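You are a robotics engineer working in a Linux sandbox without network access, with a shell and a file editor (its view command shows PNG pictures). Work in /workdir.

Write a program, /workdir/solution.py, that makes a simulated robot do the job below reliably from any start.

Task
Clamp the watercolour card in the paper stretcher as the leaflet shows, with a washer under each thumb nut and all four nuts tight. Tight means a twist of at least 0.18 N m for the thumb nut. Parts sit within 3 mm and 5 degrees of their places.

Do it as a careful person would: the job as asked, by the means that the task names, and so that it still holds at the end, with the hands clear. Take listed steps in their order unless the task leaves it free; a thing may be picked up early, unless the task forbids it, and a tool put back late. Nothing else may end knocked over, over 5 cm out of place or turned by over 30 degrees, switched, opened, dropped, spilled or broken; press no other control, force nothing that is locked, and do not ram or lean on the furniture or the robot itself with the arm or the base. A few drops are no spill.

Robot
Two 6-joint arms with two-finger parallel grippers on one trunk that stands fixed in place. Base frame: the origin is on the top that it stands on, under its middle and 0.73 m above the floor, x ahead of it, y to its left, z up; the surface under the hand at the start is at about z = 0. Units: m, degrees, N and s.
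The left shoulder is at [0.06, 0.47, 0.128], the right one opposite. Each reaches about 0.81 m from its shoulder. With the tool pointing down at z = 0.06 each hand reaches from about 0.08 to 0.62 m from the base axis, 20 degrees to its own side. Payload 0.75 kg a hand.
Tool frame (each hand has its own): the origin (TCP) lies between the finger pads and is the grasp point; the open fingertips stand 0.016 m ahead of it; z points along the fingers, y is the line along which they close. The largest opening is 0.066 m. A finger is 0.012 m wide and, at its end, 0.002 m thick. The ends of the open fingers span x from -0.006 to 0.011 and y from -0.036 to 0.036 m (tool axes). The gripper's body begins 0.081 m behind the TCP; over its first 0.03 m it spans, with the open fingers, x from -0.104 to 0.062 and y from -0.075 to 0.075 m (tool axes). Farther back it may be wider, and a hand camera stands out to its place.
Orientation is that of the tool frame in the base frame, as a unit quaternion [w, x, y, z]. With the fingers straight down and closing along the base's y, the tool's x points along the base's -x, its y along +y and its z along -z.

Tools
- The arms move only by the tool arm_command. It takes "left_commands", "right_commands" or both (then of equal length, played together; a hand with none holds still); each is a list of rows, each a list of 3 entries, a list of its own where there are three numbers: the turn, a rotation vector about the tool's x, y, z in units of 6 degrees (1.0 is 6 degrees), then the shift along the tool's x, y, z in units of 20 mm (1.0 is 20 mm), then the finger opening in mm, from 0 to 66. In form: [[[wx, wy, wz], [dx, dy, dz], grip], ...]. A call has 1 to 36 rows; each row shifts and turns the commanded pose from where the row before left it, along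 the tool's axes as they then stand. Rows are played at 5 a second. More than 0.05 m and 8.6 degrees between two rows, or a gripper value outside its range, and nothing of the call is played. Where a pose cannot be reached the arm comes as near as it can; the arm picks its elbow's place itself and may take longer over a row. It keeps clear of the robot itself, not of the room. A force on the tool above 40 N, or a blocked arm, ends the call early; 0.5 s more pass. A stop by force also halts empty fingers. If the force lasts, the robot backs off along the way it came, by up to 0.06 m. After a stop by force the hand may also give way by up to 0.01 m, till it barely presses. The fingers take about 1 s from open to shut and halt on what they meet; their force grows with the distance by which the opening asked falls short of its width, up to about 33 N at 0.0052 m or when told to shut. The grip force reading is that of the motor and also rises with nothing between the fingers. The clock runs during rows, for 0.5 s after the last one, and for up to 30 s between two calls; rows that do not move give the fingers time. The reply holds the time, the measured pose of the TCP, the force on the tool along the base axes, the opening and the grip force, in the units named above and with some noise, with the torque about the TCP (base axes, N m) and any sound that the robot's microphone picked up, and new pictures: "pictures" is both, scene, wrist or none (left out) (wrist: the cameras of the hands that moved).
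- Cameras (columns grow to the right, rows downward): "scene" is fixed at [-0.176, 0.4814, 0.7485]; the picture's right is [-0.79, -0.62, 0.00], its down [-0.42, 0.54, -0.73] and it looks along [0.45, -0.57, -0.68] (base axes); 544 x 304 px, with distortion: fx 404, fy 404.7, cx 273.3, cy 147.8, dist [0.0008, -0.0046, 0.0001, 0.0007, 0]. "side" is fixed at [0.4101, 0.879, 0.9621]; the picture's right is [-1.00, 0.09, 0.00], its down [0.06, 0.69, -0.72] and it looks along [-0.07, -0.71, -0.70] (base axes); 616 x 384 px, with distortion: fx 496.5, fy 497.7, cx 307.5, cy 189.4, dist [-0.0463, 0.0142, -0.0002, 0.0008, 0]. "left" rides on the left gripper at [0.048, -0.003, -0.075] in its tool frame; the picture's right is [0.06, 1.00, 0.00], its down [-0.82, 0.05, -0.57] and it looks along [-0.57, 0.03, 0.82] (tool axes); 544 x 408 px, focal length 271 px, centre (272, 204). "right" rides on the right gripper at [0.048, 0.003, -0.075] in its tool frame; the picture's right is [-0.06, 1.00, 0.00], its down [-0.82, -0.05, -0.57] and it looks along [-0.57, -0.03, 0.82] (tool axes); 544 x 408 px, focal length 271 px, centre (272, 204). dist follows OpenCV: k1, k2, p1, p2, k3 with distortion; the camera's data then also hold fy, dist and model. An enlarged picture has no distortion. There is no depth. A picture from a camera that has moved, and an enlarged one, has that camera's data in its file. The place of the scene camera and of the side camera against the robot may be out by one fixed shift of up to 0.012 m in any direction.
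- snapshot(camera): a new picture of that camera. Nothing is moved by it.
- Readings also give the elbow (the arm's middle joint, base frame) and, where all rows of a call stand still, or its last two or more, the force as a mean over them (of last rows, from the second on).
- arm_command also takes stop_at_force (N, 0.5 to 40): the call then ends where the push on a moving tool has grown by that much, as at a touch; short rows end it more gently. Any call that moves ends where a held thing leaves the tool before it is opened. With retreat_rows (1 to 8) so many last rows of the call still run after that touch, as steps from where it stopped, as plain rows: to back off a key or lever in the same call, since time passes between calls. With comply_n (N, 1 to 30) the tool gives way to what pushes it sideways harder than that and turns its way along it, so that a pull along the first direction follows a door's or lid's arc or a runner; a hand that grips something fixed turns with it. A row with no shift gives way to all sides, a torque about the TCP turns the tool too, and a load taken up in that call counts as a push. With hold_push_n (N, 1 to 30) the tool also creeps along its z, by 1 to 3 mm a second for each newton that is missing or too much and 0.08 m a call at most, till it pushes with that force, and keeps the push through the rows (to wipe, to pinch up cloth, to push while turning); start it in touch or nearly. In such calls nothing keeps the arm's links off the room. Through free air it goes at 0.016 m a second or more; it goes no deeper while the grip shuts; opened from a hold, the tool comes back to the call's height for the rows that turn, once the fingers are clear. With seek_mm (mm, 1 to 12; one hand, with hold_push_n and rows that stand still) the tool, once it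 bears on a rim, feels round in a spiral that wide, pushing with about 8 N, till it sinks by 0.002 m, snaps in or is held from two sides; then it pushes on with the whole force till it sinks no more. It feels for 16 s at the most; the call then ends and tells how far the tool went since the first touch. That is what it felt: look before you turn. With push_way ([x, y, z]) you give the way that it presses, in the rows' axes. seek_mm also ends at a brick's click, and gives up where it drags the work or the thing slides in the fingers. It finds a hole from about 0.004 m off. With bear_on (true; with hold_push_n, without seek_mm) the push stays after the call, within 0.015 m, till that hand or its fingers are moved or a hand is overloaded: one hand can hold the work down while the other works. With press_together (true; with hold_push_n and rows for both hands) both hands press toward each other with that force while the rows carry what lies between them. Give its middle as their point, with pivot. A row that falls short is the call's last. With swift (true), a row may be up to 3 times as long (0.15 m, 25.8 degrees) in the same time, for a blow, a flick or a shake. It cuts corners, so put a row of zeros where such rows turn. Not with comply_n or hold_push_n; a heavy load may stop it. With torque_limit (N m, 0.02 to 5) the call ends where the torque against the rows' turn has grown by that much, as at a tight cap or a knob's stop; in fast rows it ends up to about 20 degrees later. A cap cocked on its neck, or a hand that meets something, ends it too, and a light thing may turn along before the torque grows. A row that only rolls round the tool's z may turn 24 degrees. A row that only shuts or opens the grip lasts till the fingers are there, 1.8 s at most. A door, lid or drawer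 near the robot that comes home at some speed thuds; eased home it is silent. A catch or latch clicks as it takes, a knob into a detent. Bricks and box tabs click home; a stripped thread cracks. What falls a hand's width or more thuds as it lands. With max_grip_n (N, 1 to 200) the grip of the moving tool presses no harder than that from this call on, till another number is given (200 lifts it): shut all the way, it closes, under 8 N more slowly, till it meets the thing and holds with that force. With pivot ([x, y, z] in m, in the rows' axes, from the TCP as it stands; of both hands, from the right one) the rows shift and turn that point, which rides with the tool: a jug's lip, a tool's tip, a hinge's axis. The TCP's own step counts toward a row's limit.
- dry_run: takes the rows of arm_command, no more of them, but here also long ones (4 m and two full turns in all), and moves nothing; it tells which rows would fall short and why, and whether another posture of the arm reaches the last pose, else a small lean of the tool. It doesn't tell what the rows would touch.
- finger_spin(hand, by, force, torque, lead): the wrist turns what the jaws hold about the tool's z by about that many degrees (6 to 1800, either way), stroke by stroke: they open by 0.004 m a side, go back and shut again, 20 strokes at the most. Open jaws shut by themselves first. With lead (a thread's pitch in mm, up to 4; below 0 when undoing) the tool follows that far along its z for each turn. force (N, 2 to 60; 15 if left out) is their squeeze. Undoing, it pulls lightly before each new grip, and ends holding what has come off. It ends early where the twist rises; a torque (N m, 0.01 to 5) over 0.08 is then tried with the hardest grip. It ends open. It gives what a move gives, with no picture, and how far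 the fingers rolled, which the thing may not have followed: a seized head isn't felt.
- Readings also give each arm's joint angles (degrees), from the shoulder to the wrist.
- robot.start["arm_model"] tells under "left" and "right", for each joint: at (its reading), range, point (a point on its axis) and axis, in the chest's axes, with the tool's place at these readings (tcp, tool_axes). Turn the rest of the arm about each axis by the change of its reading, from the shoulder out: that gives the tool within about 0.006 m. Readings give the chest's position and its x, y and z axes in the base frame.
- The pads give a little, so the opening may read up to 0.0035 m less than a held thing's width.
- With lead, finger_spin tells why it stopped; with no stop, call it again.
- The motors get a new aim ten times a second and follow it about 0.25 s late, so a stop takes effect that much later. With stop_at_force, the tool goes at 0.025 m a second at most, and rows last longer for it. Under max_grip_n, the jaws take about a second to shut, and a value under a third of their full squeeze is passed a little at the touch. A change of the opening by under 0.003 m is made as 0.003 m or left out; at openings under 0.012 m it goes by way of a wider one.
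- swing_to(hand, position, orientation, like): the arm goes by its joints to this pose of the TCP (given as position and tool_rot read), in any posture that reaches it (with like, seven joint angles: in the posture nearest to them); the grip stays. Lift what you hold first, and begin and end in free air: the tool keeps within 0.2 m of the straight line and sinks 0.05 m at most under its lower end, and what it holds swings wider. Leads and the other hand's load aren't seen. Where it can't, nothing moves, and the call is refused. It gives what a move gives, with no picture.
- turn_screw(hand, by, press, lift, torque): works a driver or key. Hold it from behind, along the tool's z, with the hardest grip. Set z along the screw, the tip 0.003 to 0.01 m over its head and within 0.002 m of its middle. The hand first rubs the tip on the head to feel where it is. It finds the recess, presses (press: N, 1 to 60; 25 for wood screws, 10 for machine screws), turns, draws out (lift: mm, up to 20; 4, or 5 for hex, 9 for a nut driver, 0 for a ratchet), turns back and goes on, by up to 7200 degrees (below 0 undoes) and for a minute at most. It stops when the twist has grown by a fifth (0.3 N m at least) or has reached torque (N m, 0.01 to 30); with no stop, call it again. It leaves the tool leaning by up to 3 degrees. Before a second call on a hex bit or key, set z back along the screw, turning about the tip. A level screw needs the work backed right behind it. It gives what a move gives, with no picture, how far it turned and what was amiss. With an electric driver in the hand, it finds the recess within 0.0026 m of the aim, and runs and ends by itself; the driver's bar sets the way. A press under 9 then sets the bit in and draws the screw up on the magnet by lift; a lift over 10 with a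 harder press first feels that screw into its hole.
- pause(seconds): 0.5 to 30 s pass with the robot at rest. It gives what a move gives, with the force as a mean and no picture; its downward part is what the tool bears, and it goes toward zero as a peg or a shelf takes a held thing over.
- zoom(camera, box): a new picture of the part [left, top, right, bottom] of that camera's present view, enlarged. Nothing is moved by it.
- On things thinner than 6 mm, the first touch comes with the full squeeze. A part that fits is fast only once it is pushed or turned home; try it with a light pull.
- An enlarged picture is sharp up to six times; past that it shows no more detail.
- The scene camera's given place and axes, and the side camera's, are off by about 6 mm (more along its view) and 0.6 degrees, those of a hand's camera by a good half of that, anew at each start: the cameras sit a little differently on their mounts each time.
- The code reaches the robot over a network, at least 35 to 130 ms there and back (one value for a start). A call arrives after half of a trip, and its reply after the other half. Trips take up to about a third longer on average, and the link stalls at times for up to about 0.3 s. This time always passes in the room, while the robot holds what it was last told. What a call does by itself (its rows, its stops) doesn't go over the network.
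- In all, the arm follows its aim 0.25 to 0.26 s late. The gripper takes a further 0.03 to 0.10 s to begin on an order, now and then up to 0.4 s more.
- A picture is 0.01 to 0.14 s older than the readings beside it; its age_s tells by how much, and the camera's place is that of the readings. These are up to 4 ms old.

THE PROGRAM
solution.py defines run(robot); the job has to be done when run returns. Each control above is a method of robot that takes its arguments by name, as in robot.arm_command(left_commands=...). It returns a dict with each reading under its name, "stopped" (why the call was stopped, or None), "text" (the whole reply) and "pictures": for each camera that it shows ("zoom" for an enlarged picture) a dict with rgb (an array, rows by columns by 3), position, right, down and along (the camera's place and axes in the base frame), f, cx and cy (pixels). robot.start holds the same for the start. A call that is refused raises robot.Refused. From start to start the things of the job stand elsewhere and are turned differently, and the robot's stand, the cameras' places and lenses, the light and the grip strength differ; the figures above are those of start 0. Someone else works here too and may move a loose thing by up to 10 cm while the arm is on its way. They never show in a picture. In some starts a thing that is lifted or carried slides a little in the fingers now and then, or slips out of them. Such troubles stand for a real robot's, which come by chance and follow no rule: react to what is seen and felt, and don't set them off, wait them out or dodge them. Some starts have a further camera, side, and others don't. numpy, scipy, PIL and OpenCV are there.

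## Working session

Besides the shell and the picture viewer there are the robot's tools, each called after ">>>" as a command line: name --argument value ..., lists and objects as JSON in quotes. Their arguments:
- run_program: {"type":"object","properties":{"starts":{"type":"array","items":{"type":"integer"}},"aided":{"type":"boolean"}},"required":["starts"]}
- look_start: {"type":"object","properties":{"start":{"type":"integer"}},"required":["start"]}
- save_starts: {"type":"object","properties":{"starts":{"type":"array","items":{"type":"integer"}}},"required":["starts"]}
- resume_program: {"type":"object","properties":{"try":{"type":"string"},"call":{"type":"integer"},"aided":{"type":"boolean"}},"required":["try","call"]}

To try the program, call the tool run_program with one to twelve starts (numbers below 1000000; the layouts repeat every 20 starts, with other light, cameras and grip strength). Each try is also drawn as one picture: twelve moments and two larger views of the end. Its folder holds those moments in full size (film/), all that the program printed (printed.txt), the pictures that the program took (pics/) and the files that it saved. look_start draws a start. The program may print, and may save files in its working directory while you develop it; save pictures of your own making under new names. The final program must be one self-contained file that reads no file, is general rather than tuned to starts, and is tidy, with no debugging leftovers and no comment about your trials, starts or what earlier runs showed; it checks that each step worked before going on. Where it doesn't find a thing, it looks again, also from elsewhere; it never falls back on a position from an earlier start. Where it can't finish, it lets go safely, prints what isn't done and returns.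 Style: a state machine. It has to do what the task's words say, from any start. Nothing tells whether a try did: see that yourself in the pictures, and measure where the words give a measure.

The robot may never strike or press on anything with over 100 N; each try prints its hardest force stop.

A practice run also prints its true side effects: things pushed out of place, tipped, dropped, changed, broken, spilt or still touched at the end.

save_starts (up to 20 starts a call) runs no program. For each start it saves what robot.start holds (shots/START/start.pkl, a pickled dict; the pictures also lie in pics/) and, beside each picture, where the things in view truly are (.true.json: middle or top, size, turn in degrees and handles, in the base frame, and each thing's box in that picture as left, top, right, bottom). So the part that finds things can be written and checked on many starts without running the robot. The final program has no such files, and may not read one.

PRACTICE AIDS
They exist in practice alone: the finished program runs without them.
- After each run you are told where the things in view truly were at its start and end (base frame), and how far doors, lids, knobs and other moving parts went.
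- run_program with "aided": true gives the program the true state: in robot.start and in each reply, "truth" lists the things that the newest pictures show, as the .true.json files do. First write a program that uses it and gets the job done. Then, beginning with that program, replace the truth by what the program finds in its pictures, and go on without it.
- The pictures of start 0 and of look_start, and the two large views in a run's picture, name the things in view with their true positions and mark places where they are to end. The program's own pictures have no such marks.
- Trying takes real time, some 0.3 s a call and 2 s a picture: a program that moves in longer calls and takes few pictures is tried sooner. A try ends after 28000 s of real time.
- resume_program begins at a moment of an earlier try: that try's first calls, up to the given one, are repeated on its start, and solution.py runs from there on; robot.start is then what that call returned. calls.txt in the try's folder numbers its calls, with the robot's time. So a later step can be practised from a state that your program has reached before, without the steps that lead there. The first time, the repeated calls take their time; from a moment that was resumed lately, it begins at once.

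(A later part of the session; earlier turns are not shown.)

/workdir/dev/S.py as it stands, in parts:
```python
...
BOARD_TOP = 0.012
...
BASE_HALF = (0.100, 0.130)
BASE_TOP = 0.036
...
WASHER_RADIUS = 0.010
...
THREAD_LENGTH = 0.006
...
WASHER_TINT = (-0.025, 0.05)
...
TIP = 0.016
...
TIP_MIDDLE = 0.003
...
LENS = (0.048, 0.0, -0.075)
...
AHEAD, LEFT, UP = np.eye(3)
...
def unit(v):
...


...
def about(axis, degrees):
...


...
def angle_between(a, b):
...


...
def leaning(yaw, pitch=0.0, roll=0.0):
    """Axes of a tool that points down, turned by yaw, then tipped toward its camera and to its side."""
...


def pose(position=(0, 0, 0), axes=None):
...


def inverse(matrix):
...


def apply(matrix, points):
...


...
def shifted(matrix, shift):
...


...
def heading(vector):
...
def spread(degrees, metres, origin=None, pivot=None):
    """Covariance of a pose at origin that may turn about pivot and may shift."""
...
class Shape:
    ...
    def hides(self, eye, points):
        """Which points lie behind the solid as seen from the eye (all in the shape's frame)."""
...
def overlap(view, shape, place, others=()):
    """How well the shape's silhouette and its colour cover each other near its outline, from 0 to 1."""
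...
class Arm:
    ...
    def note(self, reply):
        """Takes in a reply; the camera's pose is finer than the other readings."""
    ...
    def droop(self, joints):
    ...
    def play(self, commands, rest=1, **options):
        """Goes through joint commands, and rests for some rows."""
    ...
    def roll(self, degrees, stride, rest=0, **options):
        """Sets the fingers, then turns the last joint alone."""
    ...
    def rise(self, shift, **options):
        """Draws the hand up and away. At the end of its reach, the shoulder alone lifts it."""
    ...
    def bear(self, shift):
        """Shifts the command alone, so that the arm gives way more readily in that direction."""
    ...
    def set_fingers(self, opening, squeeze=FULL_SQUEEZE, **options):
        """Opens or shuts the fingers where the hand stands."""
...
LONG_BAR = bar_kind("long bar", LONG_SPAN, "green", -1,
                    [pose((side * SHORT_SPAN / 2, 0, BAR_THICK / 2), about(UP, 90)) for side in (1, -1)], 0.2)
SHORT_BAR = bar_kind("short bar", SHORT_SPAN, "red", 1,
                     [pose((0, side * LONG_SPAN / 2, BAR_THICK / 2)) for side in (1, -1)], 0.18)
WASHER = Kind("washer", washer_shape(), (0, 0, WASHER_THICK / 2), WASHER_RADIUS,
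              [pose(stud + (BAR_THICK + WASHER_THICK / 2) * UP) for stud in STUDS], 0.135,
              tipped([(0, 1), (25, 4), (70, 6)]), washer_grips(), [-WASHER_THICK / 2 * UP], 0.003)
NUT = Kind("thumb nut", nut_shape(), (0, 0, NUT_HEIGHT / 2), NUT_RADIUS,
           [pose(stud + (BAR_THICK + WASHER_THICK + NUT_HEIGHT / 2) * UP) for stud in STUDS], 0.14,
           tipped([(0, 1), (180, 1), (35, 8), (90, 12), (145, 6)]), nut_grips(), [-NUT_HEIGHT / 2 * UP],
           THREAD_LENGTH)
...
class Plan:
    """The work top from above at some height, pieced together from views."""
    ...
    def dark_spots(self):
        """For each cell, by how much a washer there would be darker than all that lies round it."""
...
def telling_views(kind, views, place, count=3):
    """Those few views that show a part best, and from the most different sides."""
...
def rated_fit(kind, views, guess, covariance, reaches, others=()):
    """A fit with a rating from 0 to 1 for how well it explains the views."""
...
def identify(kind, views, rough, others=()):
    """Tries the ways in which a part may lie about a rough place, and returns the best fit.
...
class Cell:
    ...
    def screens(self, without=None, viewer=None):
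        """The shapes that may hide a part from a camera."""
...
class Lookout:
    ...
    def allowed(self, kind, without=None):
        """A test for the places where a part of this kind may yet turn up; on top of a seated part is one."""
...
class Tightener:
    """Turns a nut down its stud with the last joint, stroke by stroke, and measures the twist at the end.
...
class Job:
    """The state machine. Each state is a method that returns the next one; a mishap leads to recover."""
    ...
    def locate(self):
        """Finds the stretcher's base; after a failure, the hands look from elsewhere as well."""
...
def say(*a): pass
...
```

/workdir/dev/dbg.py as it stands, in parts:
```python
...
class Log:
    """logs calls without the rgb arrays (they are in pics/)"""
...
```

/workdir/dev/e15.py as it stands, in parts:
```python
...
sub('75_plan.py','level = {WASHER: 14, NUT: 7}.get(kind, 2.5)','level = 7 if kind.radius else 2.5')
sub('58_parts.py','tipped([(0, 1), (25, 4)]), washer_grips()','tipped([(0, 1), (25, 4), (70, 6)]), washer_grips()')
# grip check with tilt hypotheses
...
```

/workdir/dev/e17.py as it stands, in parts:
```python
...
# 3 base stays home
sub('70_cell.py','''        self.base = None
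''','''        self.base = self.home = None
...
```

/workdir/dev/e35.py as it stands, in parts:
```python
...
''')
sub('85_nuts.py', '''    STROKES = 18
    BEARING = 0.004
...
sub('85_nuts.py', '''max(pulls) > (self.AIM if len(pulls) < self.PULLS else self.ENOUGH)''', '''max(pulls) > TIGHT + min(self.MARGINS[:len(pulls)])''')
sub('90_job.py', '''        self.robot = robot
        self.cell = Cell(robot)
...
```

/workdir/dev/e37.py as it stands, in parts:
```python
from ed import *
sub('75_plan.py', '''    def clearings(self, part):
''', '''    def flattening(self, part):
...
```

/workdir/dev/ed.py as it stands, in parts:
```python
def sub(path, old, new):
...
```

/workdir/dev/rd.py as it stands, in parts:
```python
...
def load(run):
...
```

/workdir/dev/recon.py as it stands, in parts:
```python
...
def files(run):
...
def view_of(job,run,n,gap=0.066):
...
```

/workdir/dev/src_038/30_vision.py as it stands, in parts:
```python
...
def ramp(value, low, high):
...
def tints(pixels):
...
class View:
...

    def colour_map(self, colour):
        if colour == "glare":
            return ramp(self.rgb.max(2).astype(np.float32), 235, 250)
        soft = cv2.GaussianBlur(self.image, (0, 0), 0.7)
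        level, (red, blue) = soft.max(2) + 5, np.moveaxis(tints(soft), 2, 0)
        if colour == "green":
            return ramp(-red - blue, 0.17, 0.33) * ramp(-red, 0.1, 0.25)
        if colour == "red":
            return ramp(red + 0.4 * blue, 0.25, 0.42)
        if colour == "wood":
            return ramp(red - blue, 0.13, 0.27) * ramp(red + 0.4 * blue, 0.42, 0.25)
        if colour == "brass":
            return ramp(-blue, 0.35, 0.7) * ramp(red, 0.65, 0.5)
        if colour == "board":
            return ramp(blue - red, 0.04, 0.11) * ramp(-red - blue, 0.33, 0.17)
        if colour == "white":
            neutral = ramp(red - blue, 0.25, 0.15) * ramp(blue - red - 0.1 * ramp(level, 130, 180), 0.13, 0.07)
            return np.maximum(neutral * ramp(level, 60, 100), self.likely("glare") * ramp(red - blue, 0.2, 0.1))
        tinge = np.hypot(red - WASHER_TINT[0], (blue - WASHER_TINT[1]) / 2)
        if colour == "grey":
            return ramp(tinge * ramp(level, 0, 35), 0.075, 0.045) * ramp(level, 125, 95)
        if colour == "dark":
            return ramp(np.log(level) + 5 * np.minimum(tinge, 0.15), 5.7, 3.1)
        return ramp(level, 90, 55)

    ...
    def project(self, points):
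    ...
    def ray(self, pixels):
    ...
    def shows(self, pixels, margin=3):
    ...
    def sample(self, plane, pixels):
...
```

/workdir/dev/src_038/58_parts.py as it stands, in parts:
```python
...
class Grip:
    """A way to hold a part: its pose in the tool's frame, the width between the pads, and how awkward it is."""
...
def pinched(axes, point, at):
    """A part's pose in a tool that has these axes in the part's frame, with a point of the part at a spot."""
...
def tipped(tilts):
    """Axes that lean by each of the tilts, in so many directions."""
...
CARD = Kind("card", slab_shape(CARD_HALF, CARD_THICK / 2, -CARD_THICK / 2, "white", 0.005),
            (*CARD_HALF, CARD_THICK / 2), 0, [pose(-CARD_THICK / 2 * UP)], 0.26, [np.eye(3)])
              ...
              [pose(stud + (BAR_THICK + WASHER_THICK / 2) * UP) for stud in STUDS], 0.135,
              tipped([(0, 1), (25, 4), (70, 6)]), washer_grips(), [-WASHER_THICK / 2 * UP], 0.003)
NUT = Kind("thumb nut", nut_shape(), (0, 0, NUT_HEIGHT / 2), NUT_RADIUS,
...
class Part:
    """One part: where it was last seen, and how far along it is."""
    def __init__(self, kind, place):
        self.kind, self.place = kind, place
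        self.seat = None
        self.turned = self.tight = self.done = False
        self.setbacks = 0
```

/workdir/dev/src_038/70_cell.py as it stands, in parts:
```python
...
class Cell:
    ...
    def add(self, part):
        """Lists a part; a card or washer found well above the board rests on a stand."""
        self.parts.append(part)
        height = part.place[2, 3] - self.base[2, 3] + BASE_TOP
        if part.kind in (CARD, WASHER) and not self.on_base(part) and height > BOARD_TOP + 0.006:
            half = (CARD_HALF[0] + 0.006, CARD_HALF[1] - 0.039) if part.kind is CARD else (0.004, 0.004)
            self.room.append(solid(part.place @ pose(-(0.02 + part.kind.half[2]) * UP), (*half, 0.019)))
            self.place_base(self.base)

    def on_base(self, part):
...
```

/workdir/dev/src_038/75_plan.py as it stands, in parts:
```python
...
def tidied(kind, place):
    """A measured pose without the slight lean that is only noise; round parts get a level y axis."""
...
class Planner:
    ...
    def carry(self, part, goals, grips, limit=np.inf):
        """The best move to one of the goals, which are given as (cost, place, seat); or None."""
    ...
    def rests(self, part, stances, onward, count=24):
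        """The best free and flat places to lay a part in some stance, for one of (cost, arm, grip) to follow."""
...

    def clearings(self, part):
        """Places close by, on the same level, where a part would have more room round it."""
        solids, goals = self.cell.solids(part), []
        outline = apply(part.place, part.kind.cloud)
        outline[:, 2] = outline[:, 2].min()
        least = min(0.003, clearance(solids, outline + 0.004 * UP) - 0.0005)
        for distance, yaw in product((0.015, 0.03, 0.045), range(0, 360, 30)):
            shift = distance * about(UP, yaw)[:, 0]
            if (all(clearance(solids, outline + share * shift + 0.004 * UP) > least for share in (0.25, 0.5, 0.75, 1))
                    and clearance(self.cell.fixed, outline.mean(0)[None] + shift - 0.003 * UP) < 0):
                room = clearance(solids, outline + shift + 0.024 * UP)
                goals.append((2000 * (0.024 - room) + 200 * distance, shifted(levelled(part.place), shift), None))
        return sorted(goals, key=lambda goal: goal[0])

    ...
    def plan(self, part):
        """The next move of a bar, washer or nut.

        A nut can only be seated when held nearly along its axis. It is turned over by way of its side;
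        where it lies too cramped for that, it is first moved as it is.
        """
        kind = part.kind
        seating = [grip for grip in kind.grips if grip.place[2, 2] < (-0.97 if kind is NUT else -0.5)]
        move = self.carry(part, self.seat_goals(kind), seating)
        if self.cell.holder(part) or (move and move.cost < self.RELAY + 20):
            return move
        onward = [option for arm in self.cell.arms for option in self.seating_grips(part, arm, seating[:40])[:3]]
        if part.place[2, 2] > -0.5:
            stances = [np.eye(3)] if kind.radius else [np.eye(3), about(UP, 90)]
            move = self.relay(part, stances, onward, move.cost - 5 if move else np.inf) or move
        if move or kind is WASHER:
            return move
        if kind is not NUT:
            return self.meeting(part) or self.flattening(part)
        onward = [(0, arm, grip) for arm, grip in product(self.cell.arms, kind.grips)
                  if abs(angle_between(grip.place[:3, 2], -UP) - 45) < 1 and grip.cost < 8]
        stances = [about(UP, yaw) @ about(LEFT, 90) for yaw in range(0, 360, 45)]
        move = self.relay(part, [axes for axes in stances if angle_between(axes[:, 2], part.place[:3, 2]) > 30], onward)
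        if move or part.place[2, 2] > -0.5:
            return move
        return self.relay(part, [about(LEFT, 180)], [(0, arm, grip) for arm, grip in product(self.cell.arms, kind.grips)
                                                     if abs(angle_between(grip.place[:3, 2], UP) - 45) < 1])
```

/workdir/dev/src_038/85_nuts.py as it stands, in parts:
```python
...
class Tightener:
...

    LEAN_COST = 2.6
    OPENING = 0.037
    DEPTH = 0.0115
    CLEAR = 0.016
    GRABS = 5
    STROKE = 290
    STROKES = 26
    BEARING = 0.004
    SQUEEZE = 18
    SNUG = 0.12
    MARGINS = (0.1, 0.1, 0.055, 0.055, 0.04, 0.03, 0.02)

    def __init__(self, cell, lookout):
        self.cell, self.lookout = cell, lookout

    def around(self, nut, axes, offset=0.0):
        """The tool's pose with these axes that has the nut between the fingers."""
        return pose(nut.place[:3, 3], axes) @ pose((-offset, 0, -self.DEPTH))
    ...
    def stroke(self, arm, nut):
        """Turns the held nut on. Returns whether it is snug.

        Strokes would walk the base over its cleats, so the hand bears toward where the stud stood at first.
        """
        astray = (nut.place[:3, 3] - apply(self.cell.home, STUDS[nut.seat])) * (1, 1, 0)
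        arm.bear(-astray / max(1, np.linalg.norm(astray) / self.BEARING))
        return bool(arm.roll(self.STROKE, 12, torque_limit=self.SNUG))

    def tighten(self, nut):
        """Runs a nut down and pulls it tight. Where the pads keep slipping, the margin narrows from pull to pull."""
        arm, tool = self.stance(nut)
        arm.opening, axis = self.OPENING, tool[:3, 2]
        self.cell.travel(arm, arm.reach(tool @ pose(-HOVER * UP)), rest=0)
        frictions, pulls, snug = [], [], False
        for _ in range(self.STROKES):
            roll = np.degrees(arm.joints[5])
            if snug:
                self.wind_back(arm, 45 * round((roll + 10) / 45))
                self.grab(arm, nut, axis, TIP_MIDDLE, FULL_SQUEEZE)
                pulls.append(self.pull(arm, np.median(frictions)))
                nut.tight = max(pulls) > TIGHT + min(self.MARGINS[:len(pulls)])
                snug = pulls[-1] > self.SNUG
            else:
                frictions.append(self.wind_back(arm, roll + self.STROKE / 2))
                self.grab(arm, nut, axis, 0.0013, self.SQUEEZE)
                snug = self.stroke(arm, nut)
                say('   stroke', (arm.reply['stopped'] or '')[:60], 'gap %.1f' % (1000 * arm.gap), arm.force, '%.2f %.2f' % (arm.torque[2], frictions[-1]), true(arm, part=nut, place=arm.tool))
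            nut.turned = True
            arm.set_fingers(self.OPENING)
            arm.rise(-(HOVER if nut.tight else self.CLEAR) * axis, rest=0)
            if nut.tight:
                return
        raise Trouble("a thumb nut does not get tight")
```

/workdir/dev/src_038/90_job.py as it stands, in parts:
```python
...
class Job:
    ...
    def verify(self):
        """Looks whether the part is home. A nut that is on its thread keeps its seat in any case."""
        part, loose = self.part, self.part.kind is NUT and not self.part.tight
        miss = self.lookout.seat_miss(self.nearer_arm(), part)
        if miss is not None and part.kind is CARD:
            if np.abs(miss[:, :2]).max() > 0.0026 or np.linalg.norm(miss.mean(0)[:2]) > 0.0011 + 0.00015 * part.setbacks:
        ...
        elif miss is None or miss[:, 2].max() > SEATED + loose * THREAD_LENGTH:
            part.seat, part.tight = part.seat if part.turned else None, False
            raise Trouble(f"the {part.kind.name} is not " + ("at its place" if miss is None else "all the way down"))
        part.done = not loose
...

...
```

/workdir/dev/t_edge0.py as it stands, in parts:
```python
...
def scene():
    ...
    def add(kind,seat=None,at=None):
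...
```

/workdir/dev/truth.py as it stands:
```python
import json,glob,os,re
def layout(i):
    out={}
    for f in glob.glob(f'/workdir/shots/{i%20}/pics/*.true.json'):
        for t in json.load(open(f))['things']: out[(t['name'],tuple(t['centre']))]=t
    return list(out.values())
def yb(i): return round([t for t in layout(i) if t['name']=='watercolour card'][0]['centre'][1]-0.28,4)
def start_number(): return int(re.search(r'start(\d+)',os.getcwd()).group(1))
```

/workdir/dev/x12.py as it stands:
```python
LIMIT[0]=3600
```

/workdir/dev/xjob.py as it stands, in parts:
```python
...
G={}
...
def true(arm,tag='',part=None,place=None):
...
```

View /workdir/dev/out.png

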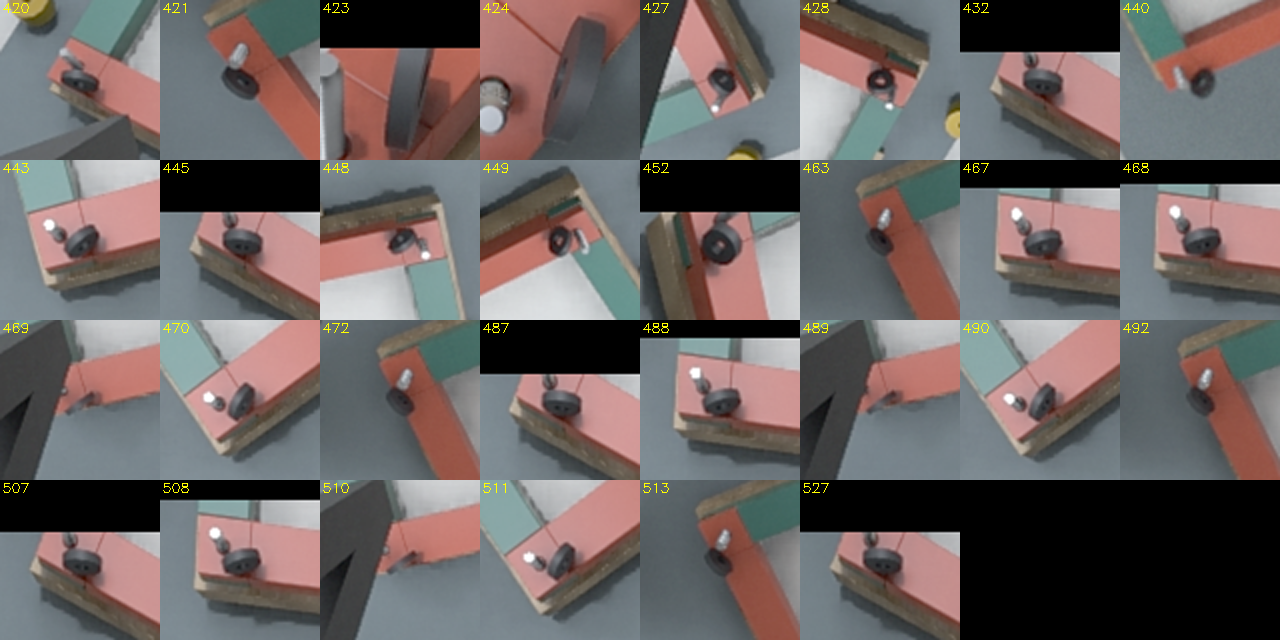

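```bash
cd /workdir/dev && cat > t_edge1.py <<'E'
from t_edge0 import *
import time
job,W=scene();cell=job.cell;lo=job.lookout
T=apply(W,np.array([0.29,-0.179,0.061]))
TP=pose(T,about(UP,-158+0)@about(LEFT,90))
ns=[n for n,c,f in files(run) if c!='scene']
print([n for n in ns if n>=420][:60])
for name,nn in(('close',[424]),('close2',[423,424]),('survey1',[n for n in ns if 425<=n<=442]),('survey2',[n for n in ns if 425<=n<=458]),('survey3',[n for n in ns if 460<=n<=478])):
    views=[view_of(job,run,n) for n in nn]
    print('==',name,len(views))
    for h in(0.054,0.061):
        plan=Plan(views,h,cell.base[:2,3],np.add(BASE_HALF,0.03));r=plan.dark_spots()*lo.allowed(WASHER)(plan.points)
        d=np.linalg.norm(plan.points[...,:2]-T[:2],axis=2);c=np.unravel_index(np.where(d<0.01,r,-1).argmax(),r.shape)
        print('  h',h,'near %.2f'%r[c],(1000*(plan.points[c]-T)).round(),'else %.2f'%r[d>0.02].max())
        t=time.time();fit=identify(WASHER,views,pose(plan.points[c]),cell.screens())
        print('     identify %.2f sup %.2f weak %.2f'%(fit.rating,fit.support,fit.weakest),(1000*(fit.place[:3,3]-T)).round(1),'tilt %.0f'%angle_between(fit.place[:3,2],UP),'head %.0f'%heading(fit.place[:3,2]),'%.1fs'%(time.time()-t))
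    tv=telling_views(WASHER,views,TP)
    best=max((rated_fit(WASHER,tv,pose(T,about(UP,y)@about(LEFT,90)),spread(6,0.002),(7,4,3),cell.screens()) for y in range(0,180,20)),key=lambda f:f.rating)
    print('     true stance %.2f sup %.2f weak %.2f'%(best.rating,best.support,best.weakest),(1000*(best.place[:3,3]-T)).round(1),'tilt %.0f'%angle_between(best.place[:3,2],UP),'head %.0f'%heading(best.place[:3,2]),[round(overlap(v,WASHER.shape,best.place,cell.screens()),2) for v in tv])
E
python3 t_edge1.py
```

```text
[420, 421, 423, 424, 427, 428, 429, 431, 432, 434, 435, 436, 438, 439, 440, 442, 443, 444, 445, 446, 447, 448, 449, 450, 452, 454, 455, 456, 457, 458, 459, 461, 462, 463, 464, 466, 467, 468, 469, 470, 471, 472, 474, 475, 476, 477, 479, 480, 482, 483, 484, 485, 486, 487, 488, 489, 490, 491, 492, 494]
== close 1
  h 0.054 near 0.87 [-2. -6. -7.] else 0.75
     identify 0.46 sup 0.34 weak 0.24 [ 1.2 -5.4 -6.8] tilt 65 head -85 0.4s
  h 0.061 near 0.88 [-2. -6.  0.] else 0.74
     identify 0.39 sup 0.23 weak 0.19 [-3.9 -5.6  0.7] tilt 69 head -82 0.5s
     true stance 0.41 sup 0.44 weak 0.35 [ 0.4 -0.6  0.4] tilt 90 head 117 [np.float32(0.39)]
== close2 2
  h 0.054 near 0.52 [-2. -6. -7.] else 0.75
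     identify 0.31 sup 0.29 weak 0.20 [  0.7  -6.1 -10.2] tilt 64 head -85 1.1s
  h 0.061 near 0.52 [-2. -6.  0.] else 0.74
     identify 0.32 sup 0.28 weak 0.21 [ 0.7 -6.1 -3.9] tilt 68 head -92 1.4s
     true stance 0.58 sup 0.54 weak 0.36 [ 0.5 -0.7  0.7] tilt 90 head 116 [np.float32(0.42), np.float32(0.84)]
== survey1 12
  h 0.054 near 0.76 [ 1.  3. -7.] else 0.35
     identify 0.56 sup 0.79 weak 0.75 [ 0.6 -0.1  0.8] tilt 90 head -70 1.0s
  h 0.061 near 0.99 [ 4. -0.  0.] else 0.88
     identify 0.56 sup 0.80 weak 0.76 [ 0.6 -0.1  0.9] tilt 90 head -70 0.8s
     true stance 0.61 sup 0.81 weak 0.73 [ 0.5 -0.1  0.8] tilt 90 head 111 [np.float32(0.26), np.float32(0.41), np.float32(0.56)]
== survey2 26
  h 0.054 near 0.91 [ 1.  3. -7.] else 0.35
     identify 0.54 sup 0.79 weak 0.70 [ 0.6 -0.1  0.4] tilt 89 head -70 0.7s
  h 0.061 near 1.00 [ 4. -0.  0.] else 0.84
     identify 0.54 sup 0.79 weak 0.70 [ 0.6 -0.1  0.4] tilt 89 head -69 0.8s
     true stance 0.55 sup 0.80 weak 0.71 [ 0.5 -0.1  0.4] tilt 90 head 107 [np.float32(0.43), np.float32(0.41), np.float32(0.06)]
== survey3 15
  h 0.054 near 0.70 [ 1. -0. -7.] else 0.42
     identify 0.50 sup 0.75 weak 0.72 [-0.2 -0.8  0.2] tilt 88 head -67 0.9s
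  h 0.061 near 0.83 [ 1. -0.  0.] else 0.99
     identify 0.49 sup 0.74 weak 0.69 [-0.2 -0.7  0.2] tilt 89 head -67 1.2s
     true stance 0.51 sup 0.77 weak 0.74 [-0.2 -0.6  0.3] tilt 91 head 112 [np.float32(0.34), np.float32(0.26), np.float32(0.14)]
```

```bash
cd /workdir/dev && grep -n "WASHER_TINT\|^WASHER" src/00_head.py; sed -n 125,211p src/30_vision.py; cat > t_edge2.py <<'E'
from t_edge0 import *
job,W=scene();cell=job.cell;lo=job.lookout
T=apply(W,np.array([0.2905,-0.1794,0.0616]));P=pose(T,about(UP,113)@about(LEFT,90))
for n in(420,421,423,424,427,428,432,440,443,448,452,463,467):
    v=view_of(job,run,n);p=v.project(T);g=np.stack(np.meshgrid(np.arange(p[0]-45,p[0]+45),np.arange(p[1]-45,p[1]+45)),-1)
    eye=v.camera[:3,3];ins=WASHER.shape.hides(apply(inverse(P),eye),apply(inverse(P),eye+2*v.ray(g.reshape(-1,2)))).reshape(g.shape[:2])
    soft=v.sample(cv2.GaussianBlur(v.image,(0,0),0.7),g);ok=v.shows(g)
    i=cv2.erode(np.uint8(ins),np.ones((2,2)))>0;o=(cv2.dilate(np.uint8(ins),np.ones((9,9)))>0)&~(cv2.dilate(np.uint8(ins),np.ones((4,4)))>0)
    def q(m): m=m&ok;t=tints(soft)[m];return 'lev %s red %s blue %s'%(np.percentile(soft.max(2)[m]+5,[15,50,85]).round(),np.percentile(t[:,0],[15,50,85]).round(2),np.percentile(t[:,1],[15,50,85]).round(2))
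    print(n,q(i),'| out',q(o))
E
python3 t_edge2.py
```

```text
31:WASHER_RADIUS = 0.010
32:WASHER_HOLE = 0.0035
33:WASHER_THICK = 0.004
48:WASHER_TINT = (-0.025, 0.05)
            back = inverse(other_place)
            keep &= ~other.hides(apply(back, eye), apply(back, world))
        self.points, self.weights = apply(offset, points[keep]), weights[keep]
        if not keep.any():
            return
        pixels, crease = pixels[keep], crease[keep]
        tangent = view.project(apply(place, points[keep] + 1e-4 * along[keep])) - pixels
        tangent /= np.linalg.norm(tangent, axis=1)[:, None] + 1e-12
        normal = tangent[:, ::-1] * (1, -1)
        into = view.project(apply(place, points[keep] + 1e-4 * inward[keep])) - pixels
        normal *= np.where((into * normal).sum(1) > 0, -1, 1)[:, None]
        steps = np.arange(-reach - 3, reach + 4)
        lines = pixels[:, None] + steps[None, :, None] * normal[:, None]
        profile = sum(view.sample(view.image, lines + side * tangent[:, None]) for side in (-1, 0, 1)) / 3
        before, after = view.sides(shape.colour, lines)
        contrast = (np.linalg.norm(profile[:, 4:-2] - profile[:, 2:-4], axis=2)
                    / (np.linalg.norm(profile[:, 3:-3], axis=2) + 40))
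        light = profile ** GAMMA
        slope = np.linalg.norm(light[:, 4:-2] - light[:, 2:-4], axis=2)
        score = np.sqrt(np.minimum(contrast, 0.3) / 0.3) * ramp(contrast, 0.015, 0.04) * before
        score *= np.where(crease[:, None], 0.6 + 0.4 * after, 1 - 0.85 * after)
        score *= view.shows(lines[:, 3:-3], 1)
        peak = (slope[:, 1:-1] >= slope[:, :-2]) & (slope[:, 1:-1] > slope[:, 2:])
        score = score[:, 1:-1] * peak
        best = np.argsort(-score, 1)[:, :self.CANDIDATES]
        left, middle, right = (np.take_along_axis(slope, best + k, 1) for k in range(3))
        fine = np.clip(0.5 * (left - right) / np.minimum(left - 2 * middle + right, -1e-6), -0.5, 0.5)
        self.normal = normal
        self.scores = np.take_along_axis(score, best, 1)
        self.targets = (pixels * normal).sum(1)[:, None] + best + 1 - reach + fine

    def match(self, place, width):
        """For each point: the miss in pixels, how much it counts, and its change with the pose."""
        view = self.view
        world = apply(place, self.points)
        local = apply(inverse(view.camera), world)
        depth = np.maximum(local[:, 2], 1e-3)
        pixels = view.centre + view.focal * local[:, :2] / depth[:, None]
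        misses = self.targets - (pixels * self.normal).sum(1)[:, None]
        trust = self.scores * np.exp(-0.5 * (misses / width) ** 2)
        best = trust.argmax(1)[:, None]
        scaled = self.normal * view.focal / depth[:, None]
        pull = np.c_[scaled, -(scaled * local[:, :2]).sum(1) / depth] @ view.camera[:3, :3].T
        slopes = np.c_[np.cross(world - place[:3, 3], pull), pull]
        return (np.take_along_axis(misses, best, 1)[:, 0],
                np.take_along_axis(trust, best, 1)[:, 0] * self.weights, slopes)


class Fit:
    """The pose of a shape that brings its edges onto those of some views, given a guess and its spread.

    Others are shapes that stand in the way; riders are fixed to the shape, and their edges count too.
    Support is the share of the edges that were found; weakest is that share in the worst direction.
    """

    POINTS_ALIKE = 8.0

    def __init__(self, views, shape, guess, covariance, reaches=(10, 5, 3), others=(), riders=()):
        self.place, self.support, self.weakest, self.count = guess, 0.0, 0.0, 0
        self.information = np.zeros((6, 6))
        prior, pieces = np.linalg.inv(covariance), [(shape, np.eye(4)), *riders]
        for reach in reaches:
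            placed = [(piece, self.place @ offset) for piece, offset in pieces]
            traces = [Trace(view, *piece, self.place, reach, [*others, *placed[:index], *placed[index + 1:]])
                      for view in views for index, piece in enumerate(pieces)]
            traces = [trace for trace in traces if len(trace.points)]
            self.count = sum(len(trace.points) for trace in traces)
            if self.count < 6:
                self.support = self.weakest = 0.0
                break
            for width in np.array([0.6, 0.45, 0.3, 0.25]) * reach:
                misses, trust, slopes = self.match(traces, width)
                weights = trust / (self.POINTS_ALIKE * (0.4 * max(width, 0.8)) ** 2)
                self.information = slopes.T @ (slopes * weights[:, None])
                pull = slopes.T @ (weights * misses) + prior @ difference(guess, self.place)
                self.place = moved(self.place, np.linalg.solve(self.information + prior, pull))
            weights = np.concatenate([trace.weights for trace in traces])
            met = np.minimum(2 * self.match(traces, 0.9)[1], weights)
            offered, found = (slopes[:, 3:].T @ (slopes[:, 3:] * share[:, None]) for share in (weights, met))
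            self.support = met.sum() / weights.sum()
            self.weakest = np.linalg.eigvals(np.linalg.solve(offered + 1e4 * np.eye(3), found)).real.min()
        self.covariance = np.linalg.inv(self.information + prior)

    def match(self, traces, width):
        return [np.concatenate(part) for part in zip(*(trace.match(self.place, width) for trace in traces))]


420 lev [25. 34. 59.] red [-0.03  0.08  0.43] blue [-0.05  0.03  0.06] | out lev [ 66. 124. 157.] red [0.16 0.61 0.69] blue [-0.16 -0.09 -0.06]
421 lev [21. 27. 43.] red [-0.05  0.08  0.34] blue [0.02 0.06 0.07] | out lev [ 79.  84. 107.] red [-0.12 -0.01  0.94] blue [-0.27  0.05  0.06]
423 lev [29. 44. 67.] red [-0.04  0.    0.35] blue [0.01 0.05 0.06] | out lev [ 39. 122. 142.] red [0.45 0.81 0.89] blue [-0.22 -0.17 -0.06]
424 lev [38. 49. 57.] red [-0.04  0.14  0.47] blue [-0.02  0.03  0.06] | out lev [ 41. 107. 137.] red [-0.08  0.69  0.75] blue [-0.11 -0.08  0.04]
427 lev [24. 32. 57.] red [0.02 0.12 0.45] blue [0.   0.04 0.06] | out lev [ 62. 159. 176.] red [0.41 0.57 0.61] blue [-0.17 -0.05 -0.03]
428 lev [26. 39. 66.] red [0.15 0.37 0.55] blue [-0.03  0.01  0.04] | out lev [ 63. 111. 167.] red [0.06 0.6  0.76] blue [-0.19 -0.07 -0.02]
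432 lev [24. 34. 60.] red [-0.03  0.04  0.33] blue [0.01 0.05 0.06] | out lev [ 51. 142. 166.] red [0.36 0.47 0.52] blue [-0.14 -0.02 -0.  ]
440 lev [26. 32. 48.] red [-0.08  0.03  0.25] blue [0.02 0.05 0.07] | out lev [ 88.  91. 121.] red [-0.13  0.02  0.95] blue [-0.29  0.03  0.07]
443 lev [28. 38. 62.] red [-0.02  0.09  0.4 ] blue [0.01 0.04 0.06] | out lev [ 60. 152. 186.] red [0.34 0.45 0.51] blue [-0.14 -0.01  0.  ]
448 lev [29. 43. 81.] red [0.03 0.16 0.41] blue [0.   0.04 0.07] | out lev [ 67. 144. 178.] red [0.47 0.6  0.66] blue [-0.18 -0.07 -0.03]
452 lev [20. 33. 68.] red [-0.01  0.09  0.34] blue [0.01 0.04 0.06] | out lev [ 60. 151. 170.] red [0.52 0.58 0.76] blue [-0.13 -0.05 -0.04]
463 lev [20. 27. 42.] red [0.02 0.2  0.65] blue [-0.06  0.04  0.07] | out lev [49. 55. 92.] red [-0.11  0.15  0.93] blue [-0.28 -0.    0.04]
467 lev [27. 37. 62.] red [-0.02  0.06  0.34] blue [0.01 0.05 0.06] | out lev [ 61. 150. 176.] red [0.39 0.48 0.52] blue [-0.15 -0.02 -0.  ]
```

```bash
cd /workdir/dev && cat ed.py | head -20; cat > e39.py <<'E'
from ed import *
sub('30_vision.py','''        tinge = np.hypot(red - WASHER_TINT[0], (blue - WASHER_TINT[1]) / 2)
''','''        mirrored = np.clip(red - WASHER_TINT[0], 0, 0.45 * ramp(level, 75, 55))
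        tinge = np.hypot(red - mirrored - WASHER_TINT[0], (blue - WASHER_TINT[1]) / 2)
''')
sub('58_parts.py','tipped([(0, 1), (25, 4), (70, 6)])','tipped([(0, 1), (25, 4), (70, 6), (90, 7)])')
E
python3 e39.py && python3 build.py --lib && python3 t_edge1.py
```

```text
def sub(path, old, new):
    path='/workdir/dev/src/'+path if not path.startswith('/') else path
    s=open(path).read()
    assert s.count(old)==1,(path,old,s.count(old))
    open(path,'w').write(s.replace(old,new))
def cut(path, start, end, new):
    """replace from start marker up to (not including) end marker (None = end of file)"""
    path='/workdir/dev/src/'+path if not path.startswith('/') else path
    s=open(path).read()
    assert s.count(start)==1,(path,start,s.count(start))
    i=s.index(start);j=len(s) if end is None else s.index(end,i+1)
    open(path,'w').write(s[:i]+new+s[j:])
[420, 421, 423, 424, 427, 428, 429, 431, 432, 434, 435, 436, 438, 439, 440, 442, 443, 444, 445, 446, 447, 448, 449, 450, 452, 454, 455, 456, 457, 458, 459, 461, 462, 463, 464, 466, 467, 468, 469, 470, 471, 472, 474, 475, 476, 477, 479, 480, 482, 483, 484, 485, 486, 487, 488, 489, 490, 491, 492, 494]
== close 1
  h 0.054 near 0.70 [-2. -6. -7.] else 0.81
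     identify 0.84 sup 0.74 weak 0.63 [ 0.8 -1.5 -1. ] tilt 90 head 112 1.1s
  h 0.061 near 0.85 [-5. -6.  0.] else 0.74
     identify 0.46 sup 0.34 weak 0.24 [-5.  -3.2  3.3] tilt 94 head 112 1.1s
     true stance 0.60 sup 0.46 weak 0.29 [ 0.4 -0.5  0.5] tilt 91 head 105 [np.float32(0.75)]
== close2 2
  h 0.054 near 0.45 [-2. -6. -7.] else 0.81
     identify 0.54 sup 0.46 weak 0.37 [ 0.1 -3.6 -4.9] tilt 97 head 111 1.9s
  h 0.061 near 0.53 [ 1. -3.  0.] else 0.74
     identify 0.88 sup 0.77 weak 0.68 [ 0.8 -1.3  0.5] tilt 90 head 112 1.8s
     true stance 0.70 sup 0.54 weak 0.41 [ 0.5 -0.7  0.7] tilt 90 head 117 [np.float32(0.78), np.float32(0.93)]
== survey1 12
  h 0.054 near 0.79 [ 1.  3. -7.] else 0.35
     identify 0.80 sup 0.80 weak 0.76 [ 0.6 -0.2  0.8] tilt 90 head 111 1.8s
  h 0.061 near 0.99 [ 4. -0.  0.] else 0.82
     identify 0.80 sup 0.80 weak 0.76 [ 0.6 -0.2  0.8] tilt 90 head 111 1.8s
     true stance 0.84 sup 0.81 weak 0.73 [ 0.5 -0.1  0.8] tilt 90 head 111 [np.float32(0.88), np.float32(0.8), np.float32(0.94)]
== survey2 26
  h 0.054 near 0.92 [ 1.  3. -7.] else 0.35
     identify 0.78 sup 0.80 weak 0.72 [ 0.6 -0.1  0.4] tilt 91 head 111 1.4s
  h 0.061 near 1.00 [ 4. -0.  0.] else 0.82
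     identify 0.79 sup 0.80 weak 0.72 [ 0.6 -0.1  0.4] tilt 91 head 111 1.3s
     true stance 0.79 sup 0.80 weak 0.73 [ 0.6 -0.2  0.4] tilt 91 head 113 [np.float32(0.88), np.float32(0.81), np.float32(0.64)]
== survey3 15
  h 0.054 near 0.91 [ 1. -0. -7.] else 0.49
     identify 0.72 sup 0.78 weak 0.74 [-0.2 -0.8  0.2] tilt 91 head 113 0.9s
  h 0.061 near 0.93 [ 4. -0.  0.] else 0.99
     identify 0.72 sup 0.77 weak 0.73 [-0.2 -0.8  0.2] tilt 88 head -66 0.9s
     true stance 0.72 sup 0.78 weak 0.75 [-0.2 -0.6  0.5] tilt 90 head 109 [np.float32(0.86), np.float32(0.69), np.float32(0.46)]
```

```bash
cd /workdir/dev && grep -n "turned" src/*.py | grep -v '"""' | cut -c1-160; cat > e40.py <<'E'
from ed import *
sub('30_vision.py','''    def colour_map(self, colour):
''','''    def colour_map(self, colour):
        """How likely each pixel has this colour. A washer's dark metal may mirror the red of a bar."""
''')
sub('58_parts.py','''        self.turned = self.tight = self.done = False
        self.setbacks = 0
''','''        self.tight = self.done = False
        self.strokes = self.setbacks = 0
''')
sub('70_cell.py','''        if part.kind in (CARD, WASHER) and not self.on_base(part) and height > BOARD_TOP + 0.006:
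''','''        if part.kind in (CARD, WASHER) and not self.on_base(part) and height > BOARD_TOP + 0.006 and part.place[2, 2] > 0.7:
''')
sub('70_cell.py','a card or washer found well above the board rests on a stand','a card or washer that lies well above the board rests on a stand')
sub('75_plan.py','''    def clearings(self, part):
''','''    def toppling(self, part, onward):
        """A move for a washer that stands on its edge. It is let go at a slant, from which it falls flat."""
        grips = [Grip(pinched(leaning(0, pitch), (0, 0, 0), (TIP_MIDDLE, 0, TIP - depth)), 2 * WASHER_RADIUS, cost)
                 for pitch in range(-180, 180, 15) for depth, cost in ((0.005, 0), (0.003, 8))]
        grips = [grip for grip in grips if abs(grip.place[2, 2]) < 0.6 and abs(grip.place[:3, 2] @ unit(LENS)) > 0.4]
        goals = [(cost, shifted(place @ pose(axes=axes), 0.0065 * UP), None)
                 for cost, place, _ in self.rests(part, [np.eye(3)], onward, 6) for axes in tipped([(45, 8), (135, 8)])]
        return self.carry(part, goals, grips)

    def clearings(self, part):
''')
sub('75_plan.py','''        if move or kind is WASHER:
            return move
''','''        if move or kind is WASHER:
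            return move or self.toppling(part, onward)
''')
sub('85_nuts.py','''    BEARING = 0.004
''','''    BEARING = 0.004
    PRESS = (0.003, 0.01)
''')
sub('85_nuts.py','''        return bool(arm.roll(self.STROKE, 12, torque_limit=self.SNUG))
''','''        nut.strokes += 1
        return bool(arm.roll(self.STROKE, 12, torque_limit=self.SNUG)) if nut.strokes > 2 else self.catch_thread(arm)

    def catch_thread(self, arm):
        """A stroke in short pieces that keeps the hand down: till its thread has caught, a nut would rise with it."""
        level, press = arm.tool[2, 3], 0.0
        for _ in range(8):
            before, press = press, np.clip(press + 1.5 * (arm.tool[2, 3] - level), *self.PRESS)
            say('      catch risen %.1f press %.1f' % (1000 * (arm.tool[2, 3] - level), 1000 * press), arm.force, 'gap %.1f' % (1000 * arm.gap))
            arm.bear((before - press) * UP)
            if arm.roll(self.STROKE / 8, 12, torque_limit=self.SNUG):
                return True
        return False
''')
sub('85_nuts.py','''            nut.turned = True
''','')
sub('90_job.py','''A nut that is on its thread keeps its seat in any case."""''','''A nut that has been turned keeps its seat, unless it stays out of sight."""''')
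sub('90_job.py','''            part.seat, part.tight = part.seat if part.turned else None, False
''','''            part.tight = False
            if not part.strokes or (miss is None and part.setbacks > 1):
                part.seat, part.strokes = None, 0
''')
E
python3 e40.py && python3 build.py --lib && cat > t_edge3.py <<'E'
from t_edge0 import *
import time
job,W=scene();cell=job.cell
for at,head in(([0.29,-0.179,0.062],112),([0.43,-0.179,0.062],20),([0.40,0.05,0.062],80),([0.33,-0.1,0.046],0),([0.24,-0.05,0.022],60),([0.35,0.12,0.022],-40),([0.49,0.0,0.022],10),([0.49,0.0,0.022],100),([0.17,0.1,0.01],10)):
    p=Part(WASHER,tidied(WASHER,pose(apply(W,np.array(at)),about(UP,head)@about(LEFT,90))));cell.parts.append(p)
    t=time.time();m=job.planner.plan(p)
    if m is None: print(at,head,'None %.1fs'%(time.time()-t))
    else:
        tool=p.place@m.twin@inverse(m.grip.place)
        print(at,head,m.arm.name,'cost %.0f'%m.cost,'pitch %.0f'%angle_between(m.grip.place[:3,2],-UP),(1000*m.grip.place[:3,3]).round(1),'lean %.0f'%angle_between(tool[:3,2],-UP),'roll %.0f'%np.degrees(np.arcsin(tool[2,1])),(1000*m.goal[:3,3]).round(),'%.1fs'%(time.time()-t))
    cell.parts.remove(p)
E
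python3 t_edge3.py
```

```text
src/58_parts.py:108:        self.turned = self.tight = self.done = False
src/75_plan.py:179:        A nut can only be seated when held nearly along its axis. It is turned over by way of its side;
src/85_nuts.py:108:            nut.turned = True
src/90_job.py:139:            part.seat, part.tight = part.seat if part.turned else None, False
[0.29, -0.179, 0.062] 112 right cost 32 pitch 120 [ 3.  0. 11.] lean 30 roll 0 [ 274. -234.   22.] 1.0s
[0.43, -0.179, 0.062] 20 right cost 29 pitch 120 [ 3.  0. 11.] lean 30 roll 0 [ 424. -234.   22.] 0.9s
[0.4, 0.05, 0.062] 80 right cost 34 pitch 120 [ 3.  0. 11.] lean 30 roll 0 [ 394. -234.   22.] 0.9s
[0.33, -0.1, 0.046] 0 right cost 33 pitch 105 [ 3.  0. 11.] lean 15 roll 0 [ 364. -234.   22.] 0.6s
[0.24, -0.05, 0.022] 60 None 0.5s
[0.35, 0.12, 0.022] -40 None 0.8s
[0.49, 0.0, 0.022] 10 right cost 42 pitch 105 [ 3.  0. 11.] lean 21 roll 15 [ 394. -234.   22.] 0.5s
[0.49, 0.0, 0.022] 100 right cost 57 pitch 120 [ 3.  0. 13.] lean 30 roll 0 [ 424. -234.   22.] 0.5s
[0.17, 0.1, 0.01] 10 right cost 53 pitch 75 [ 3.  0. 11.] lean 21 roll -15 [ 214. -214.   22.] 1.0s
```

```bash
cd /workdir/dev && sed -i 's/self.rests(part, \[np.eye(3)\], onward, 6) for axes/self.rests(part, [np.eye(3)], onward, 60) for axes/' src/75_plan.py && python3 build.py --lib && python3 t_edge3.py; cat dbg.py | head -50
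```

```text
[0.29, -0.179, 0.062] 112 right cost 32 pitch 120 [ 3.  0. 11.] lean 30 roll 0 [ 274. -234.   22.] 1.7s
[0.43, -0.179, 0.062] 20 right cost 29 pitch 120 [ 3.  0. 11.] lean 30 roll 0 [ 424. -234.   22.] 1.1s
[0.4, 0.05, 0.062] 80 right cost 34 pitch 120 [ 3.  0. 11.] lean 30 roll 0 [ 394. -234.   22.] 1.3s
[0.33, -0.1, 0.046] 0 right cost 33 pitch 105 [ 3.  0. 11.] lean 15 roll 0 [ 364. -234.   22.] 1.5s
[0.24, -0.05, 0.022] 60 None 1.1s
[0.35, 0.12, 0.022] -40 left cost 41 pitch 120 [ 3.  0. 11.] lean 30 roll 0 [215. -14.  22.] 1.5s
[0.49, 0.0, 0.022] 10 right cost 42 pitch 105 [ 3.  0. 11.] lean 21 roll 15 [ 394. -234.   22.] 0.9s
[0.49, 0.0, 0.022] 100 right cost 57 pitch 120 [ 3.  0. 13.] lean 30 roll 0 [ 424. -234.   22.] 0.8s
[0.17, 0.1, 0.01] 10 left cost 47 pitch 60 [ 3.  0. 11.] lean 33 roll 15 [215. -14.  22.] 1.7s
"""dev helpers used inside experiments"""
import pickle,sys,time,numpy as np,cv2
np.set_printoptions(precision=2,suppress=True,linewidth=220)
T0=time.time();LIMIT=[2700]
def watchdog():
    if time.time()-T0>LIMIT[0]: say('WATCHDOG');raise RuntimeError('watchdog')
class Log:
    """logs calls without the rgb arrays (they are in pics/)"""
    def __init__(s,robot,name='log.pkl'):
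        s.r=robot;s.start=robot.start;s.Refused=robot.Refused;s.n=0;s.t=robot.start['time_s']
        s.f=open(name,'wb');pickle.dump(('start',{},dict(robot.start)),s.f);s.f.flush()
    def __getattr__(s,name):
        fn=getattr(s.r,name)
        def call(**k):
            watchdog();out=fn(**k);s.n+=1;s.t=out.get('time_s',s.t)
            o=dict(out)
            if o.get('pictures'): o['pictures']={c:{**{a:b for a,b in p.items() if a!='rgb'},'png':cv2.imencode('.png',np.asarray(p['rgb']),[cv2.IMWRITE_PNG_COMPRESSION,1])[1]} for c,p in o['pictures'].items()}
            pickle.dump((name,k,o),s.f);s.f.flush()
            return out
        return call
_f=None
def say(*a):
    global _f
    if _f is None:_f=open('out.txt','w')
    print(*a,file=_f,flush=True)
def mm(d): return np.r_[np.degrees(d[:3]),1000*d[3:]]
def extra(o): return [l for l in o['text'].split('\n') if not l.startswith(('left_','right_','chest','time_s')) and 'joints allow' not in l]
def wrap(degrees, period=360): return (degrees + period / 2) % period - period / 2
```

```bash
cd /workdir/dev && python3 recon.py 038_start322 322 && cat > x16.py <<'E'
def rebuilt(robot,K,seated,loose):
    now=robot.start;robot.start=G['start']=pickle.load(open(f'/workdir/shots/{K}/start.pkl','rb'))
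    job=Job(robot);cell=job.cell;job.locate();G['base0']=cell.base;job.calibrated=list(cell.arms);job.surveys=1
    for a,(e,c,g,s) in zip(cell.arms,pickle.load(open(f'/workdir/dev/recon_038_start{K}.pkl','rb'))):
        a.calibration.errors,a.calibration.covariance,a.gains,a.sightings=e,c,g,s
        a.note(now);a.command=a.joints+a.droop(a.joints);a.anchored=False
    W=cell.base@inverse(pose([0.36,truth.yb(K),BASE_TOP]))
    for kind,at in seated:
        seat=int(np.argmin([np.linalg.norm((cell.base@s)[:2,3]-apply(W,np.r_[at,0])[:2]) for s in kind.seats]))
        p=Part(kind,cell.base@kind.seats[seat]);p.seat=seat;p.done=p.tight=True;cell.parts.append(p)
    for kind,at in loose: cell.parts.append(Part(kind,W@pose(at)))
    return job,W
BARS=[(CARD,[0.36,-0.058]),(LONG_BAR,[0.28,-0.058]),(LONG_BAR,[0.44,-0.058]),(SHORT_BAR,[0.36,0.05]),(SHORT_BAR,[0.36,-0.17])]
def run(robot):
    robot=Log(robot);G['t0']=time.time();G['path']=None;K=truth.start_number()
    try:
        if K==322:
            job,W=rebuilt(robot,K,BARS+[(WASHER,[x,y]) for x in(0.28,0.44) for y in(0.05,-0.17)]+[(NUT,[0.28,0.05]),(NUT,[0.44,0.05])],[(NUT,[0.189,0.301,0.011]),(NUT,[0.18,0.222,0.008])])
            cell=job.cell;arm=cell.left;nut=job.part=cell.parts[-3];nut.done=nut.tight=False;nut.place=shifted(nut.place,THREAD_LENGTH*UP)
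            arm.anchored=True;arm.opening=0.0
            job.tightener.catch_thread(arm);nut.strokes=1
            arm.play([],look=True);say(true(arm,part=nut,place=arm.tool),[t for t in arm.reply.get('truth',[]) if 'nut' in t['name']])
            arm.set_fingers(Tightener.OPENING);arm.rise(0.016*UP,rest=0)
            job.choose=lambda:None
            job.run(job.tighten)
        else:
            job,W=rebuilt(robot,K,BARS+[(WASHER,at) for at in([0.28,0.05],[0.44,0.05],[0.44,-0.17])],[(WASHER,[0.277,-0.171,0.025])]+[(NUT,at) for at in([0.214,0.054,0.02],[0.181,0.191,0.008],[0.21,-0.142,0.02],[0.217,0.111,0.02])])
            job.cell.right.opening=0.0;job.failed=job.seat;job.part=job.cell.parts[8]
            job.STEPS=STEPS;job.run(job.recover)
        say('END',[(p.kind.name,p.done) for p in job.cell.parts if not p.done],job.setbacks)
    except Exception: say(traceback.format_exc());raise
STEPS=16
E
cd .. && python3 dev/build.py dev/xjob.py dev/x12.py dev/x16.py
```

```text
left [0.5 0.6 0.5 0.5 0.6 0.3 0.6 0.4 0.4 0.6 0.8 0.7 0.8 0.9]
right [0.6 0.2 0.7 0.8 0.7 0.5 0.4 0.7 0.4 0.4 0.8 0.8 0.8 0.8]
[[ 1.     -0.0056  0.      0.3642]
 [ 0.0056  1.      0.     -0.057 ]
 [ 0.      0.      1.      0.036 ]
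 [ 0.      0.      0.      1.    ]]
```

>>> resume_program --try "038_start322" --call 581 --aided true

```text
start 322: the program ran to its end; ended at 1488 s after 125 calls; force stops 0; side effects: none; picture: runs/045_start322/film.png
truly, at the start (base frame, m): watercolour card middle [0.42, 0.222, 0.041], turned -90.0 degrees; long clamp bar middle [0.36, -0.243, 0.02], turned 0.0 degrees; short clamp bar middle [0.36, -0.363, 0.02], turned 0.0 degrees; long clamp bar middle [0.36, -0.303, 0.02], turned 0.0 degrees; short clamp bar middle [0.333, -0.484, 0.018], turned 108.0 degrees; washer middle [0.3, 0.307, 0.022], turned -90.0 degrees; washer middle [0.3, 0.25, 0.022], turned -90.0 degrees; washer middle [0.3, 0.193, 0.022], turned -90.0 degrees; washer middle [0.3, 0.136, 0.022], turned -90.0 degrees; thumb nut middle [0.435, 0.103, 0.02], turned -85.0 degrees; thumb nut middle [0.19, 0.3, 0.012], turned 138.0 degrees; thumb nut middle [0.18, 0.222, 0.008], turned -142.0 degrees; thumb nut middle [0.189, -0.082, 0.012], turned -118.0 degrees; stretcher base middle [0.36, -0.058, 0.041], turned -90.0 degrees; stretcher parts board middle [0.36, -0.058, 0.02], turned -90.0 degrees; brush handle middle [0.33, 0.417, 0.053], turned -90.0 degrees
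truly, at the end (base frame, m): watercolour card middle [0.36, -0.055, 0.035], turned -90.0 degrees; long clamp bar middle [0.277, -0.056, 0.044], turned 90.0 degrees; short clamp bar middle [0.359, -0.17, 0.044], turned 0.0 degrees; long clamp bar middle [0.442, -0.056, 0.044], turned 90.0 degrees; short clamp bar middle [0.359, 0.057, 0.044], turned 180.0 degrees; washer middle [0.277, -0.17, 0.054], turned -113.0 degrees; washer middle [0.441, -0.17, 0.054], turned -126.0 degrees; washer middle [0.441, 0.057, 0.054], turned -90.0 degrees; thumb nut middle [0.441, 0.057, 0.064], turned -33.0 degrees; thumb nut middle [0.189, 0.301, 0.011], turned 142.0 degrees; thumb nut middle [0.18, 0.222, 0.008], turned -142.0 degrees; thumb nut middle [0.277, 0.057, 0.064], turned -138.0 degrees; brush handle middle [0.33, 0.417, 0.053], turned -90.0 degrees; brush head middle [0.25, 0.417, 0.041], turned -90.0 degrees; water pot middle [0.33, 0.497, 0.036], turned -90.0 degrees; water pot lid middle [0.25, 0.497, 0.018], turned -90.0 degrees
Not done: 2 x thumb nut (None)
```

```bash
cd /workdir && grep -v "centred\|shut\|      nut" runs/044_start322/out.txt | cut -c1-260 | head -60
```

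```text
grep: runs/044_start322/out.txt: No such file or directory
```

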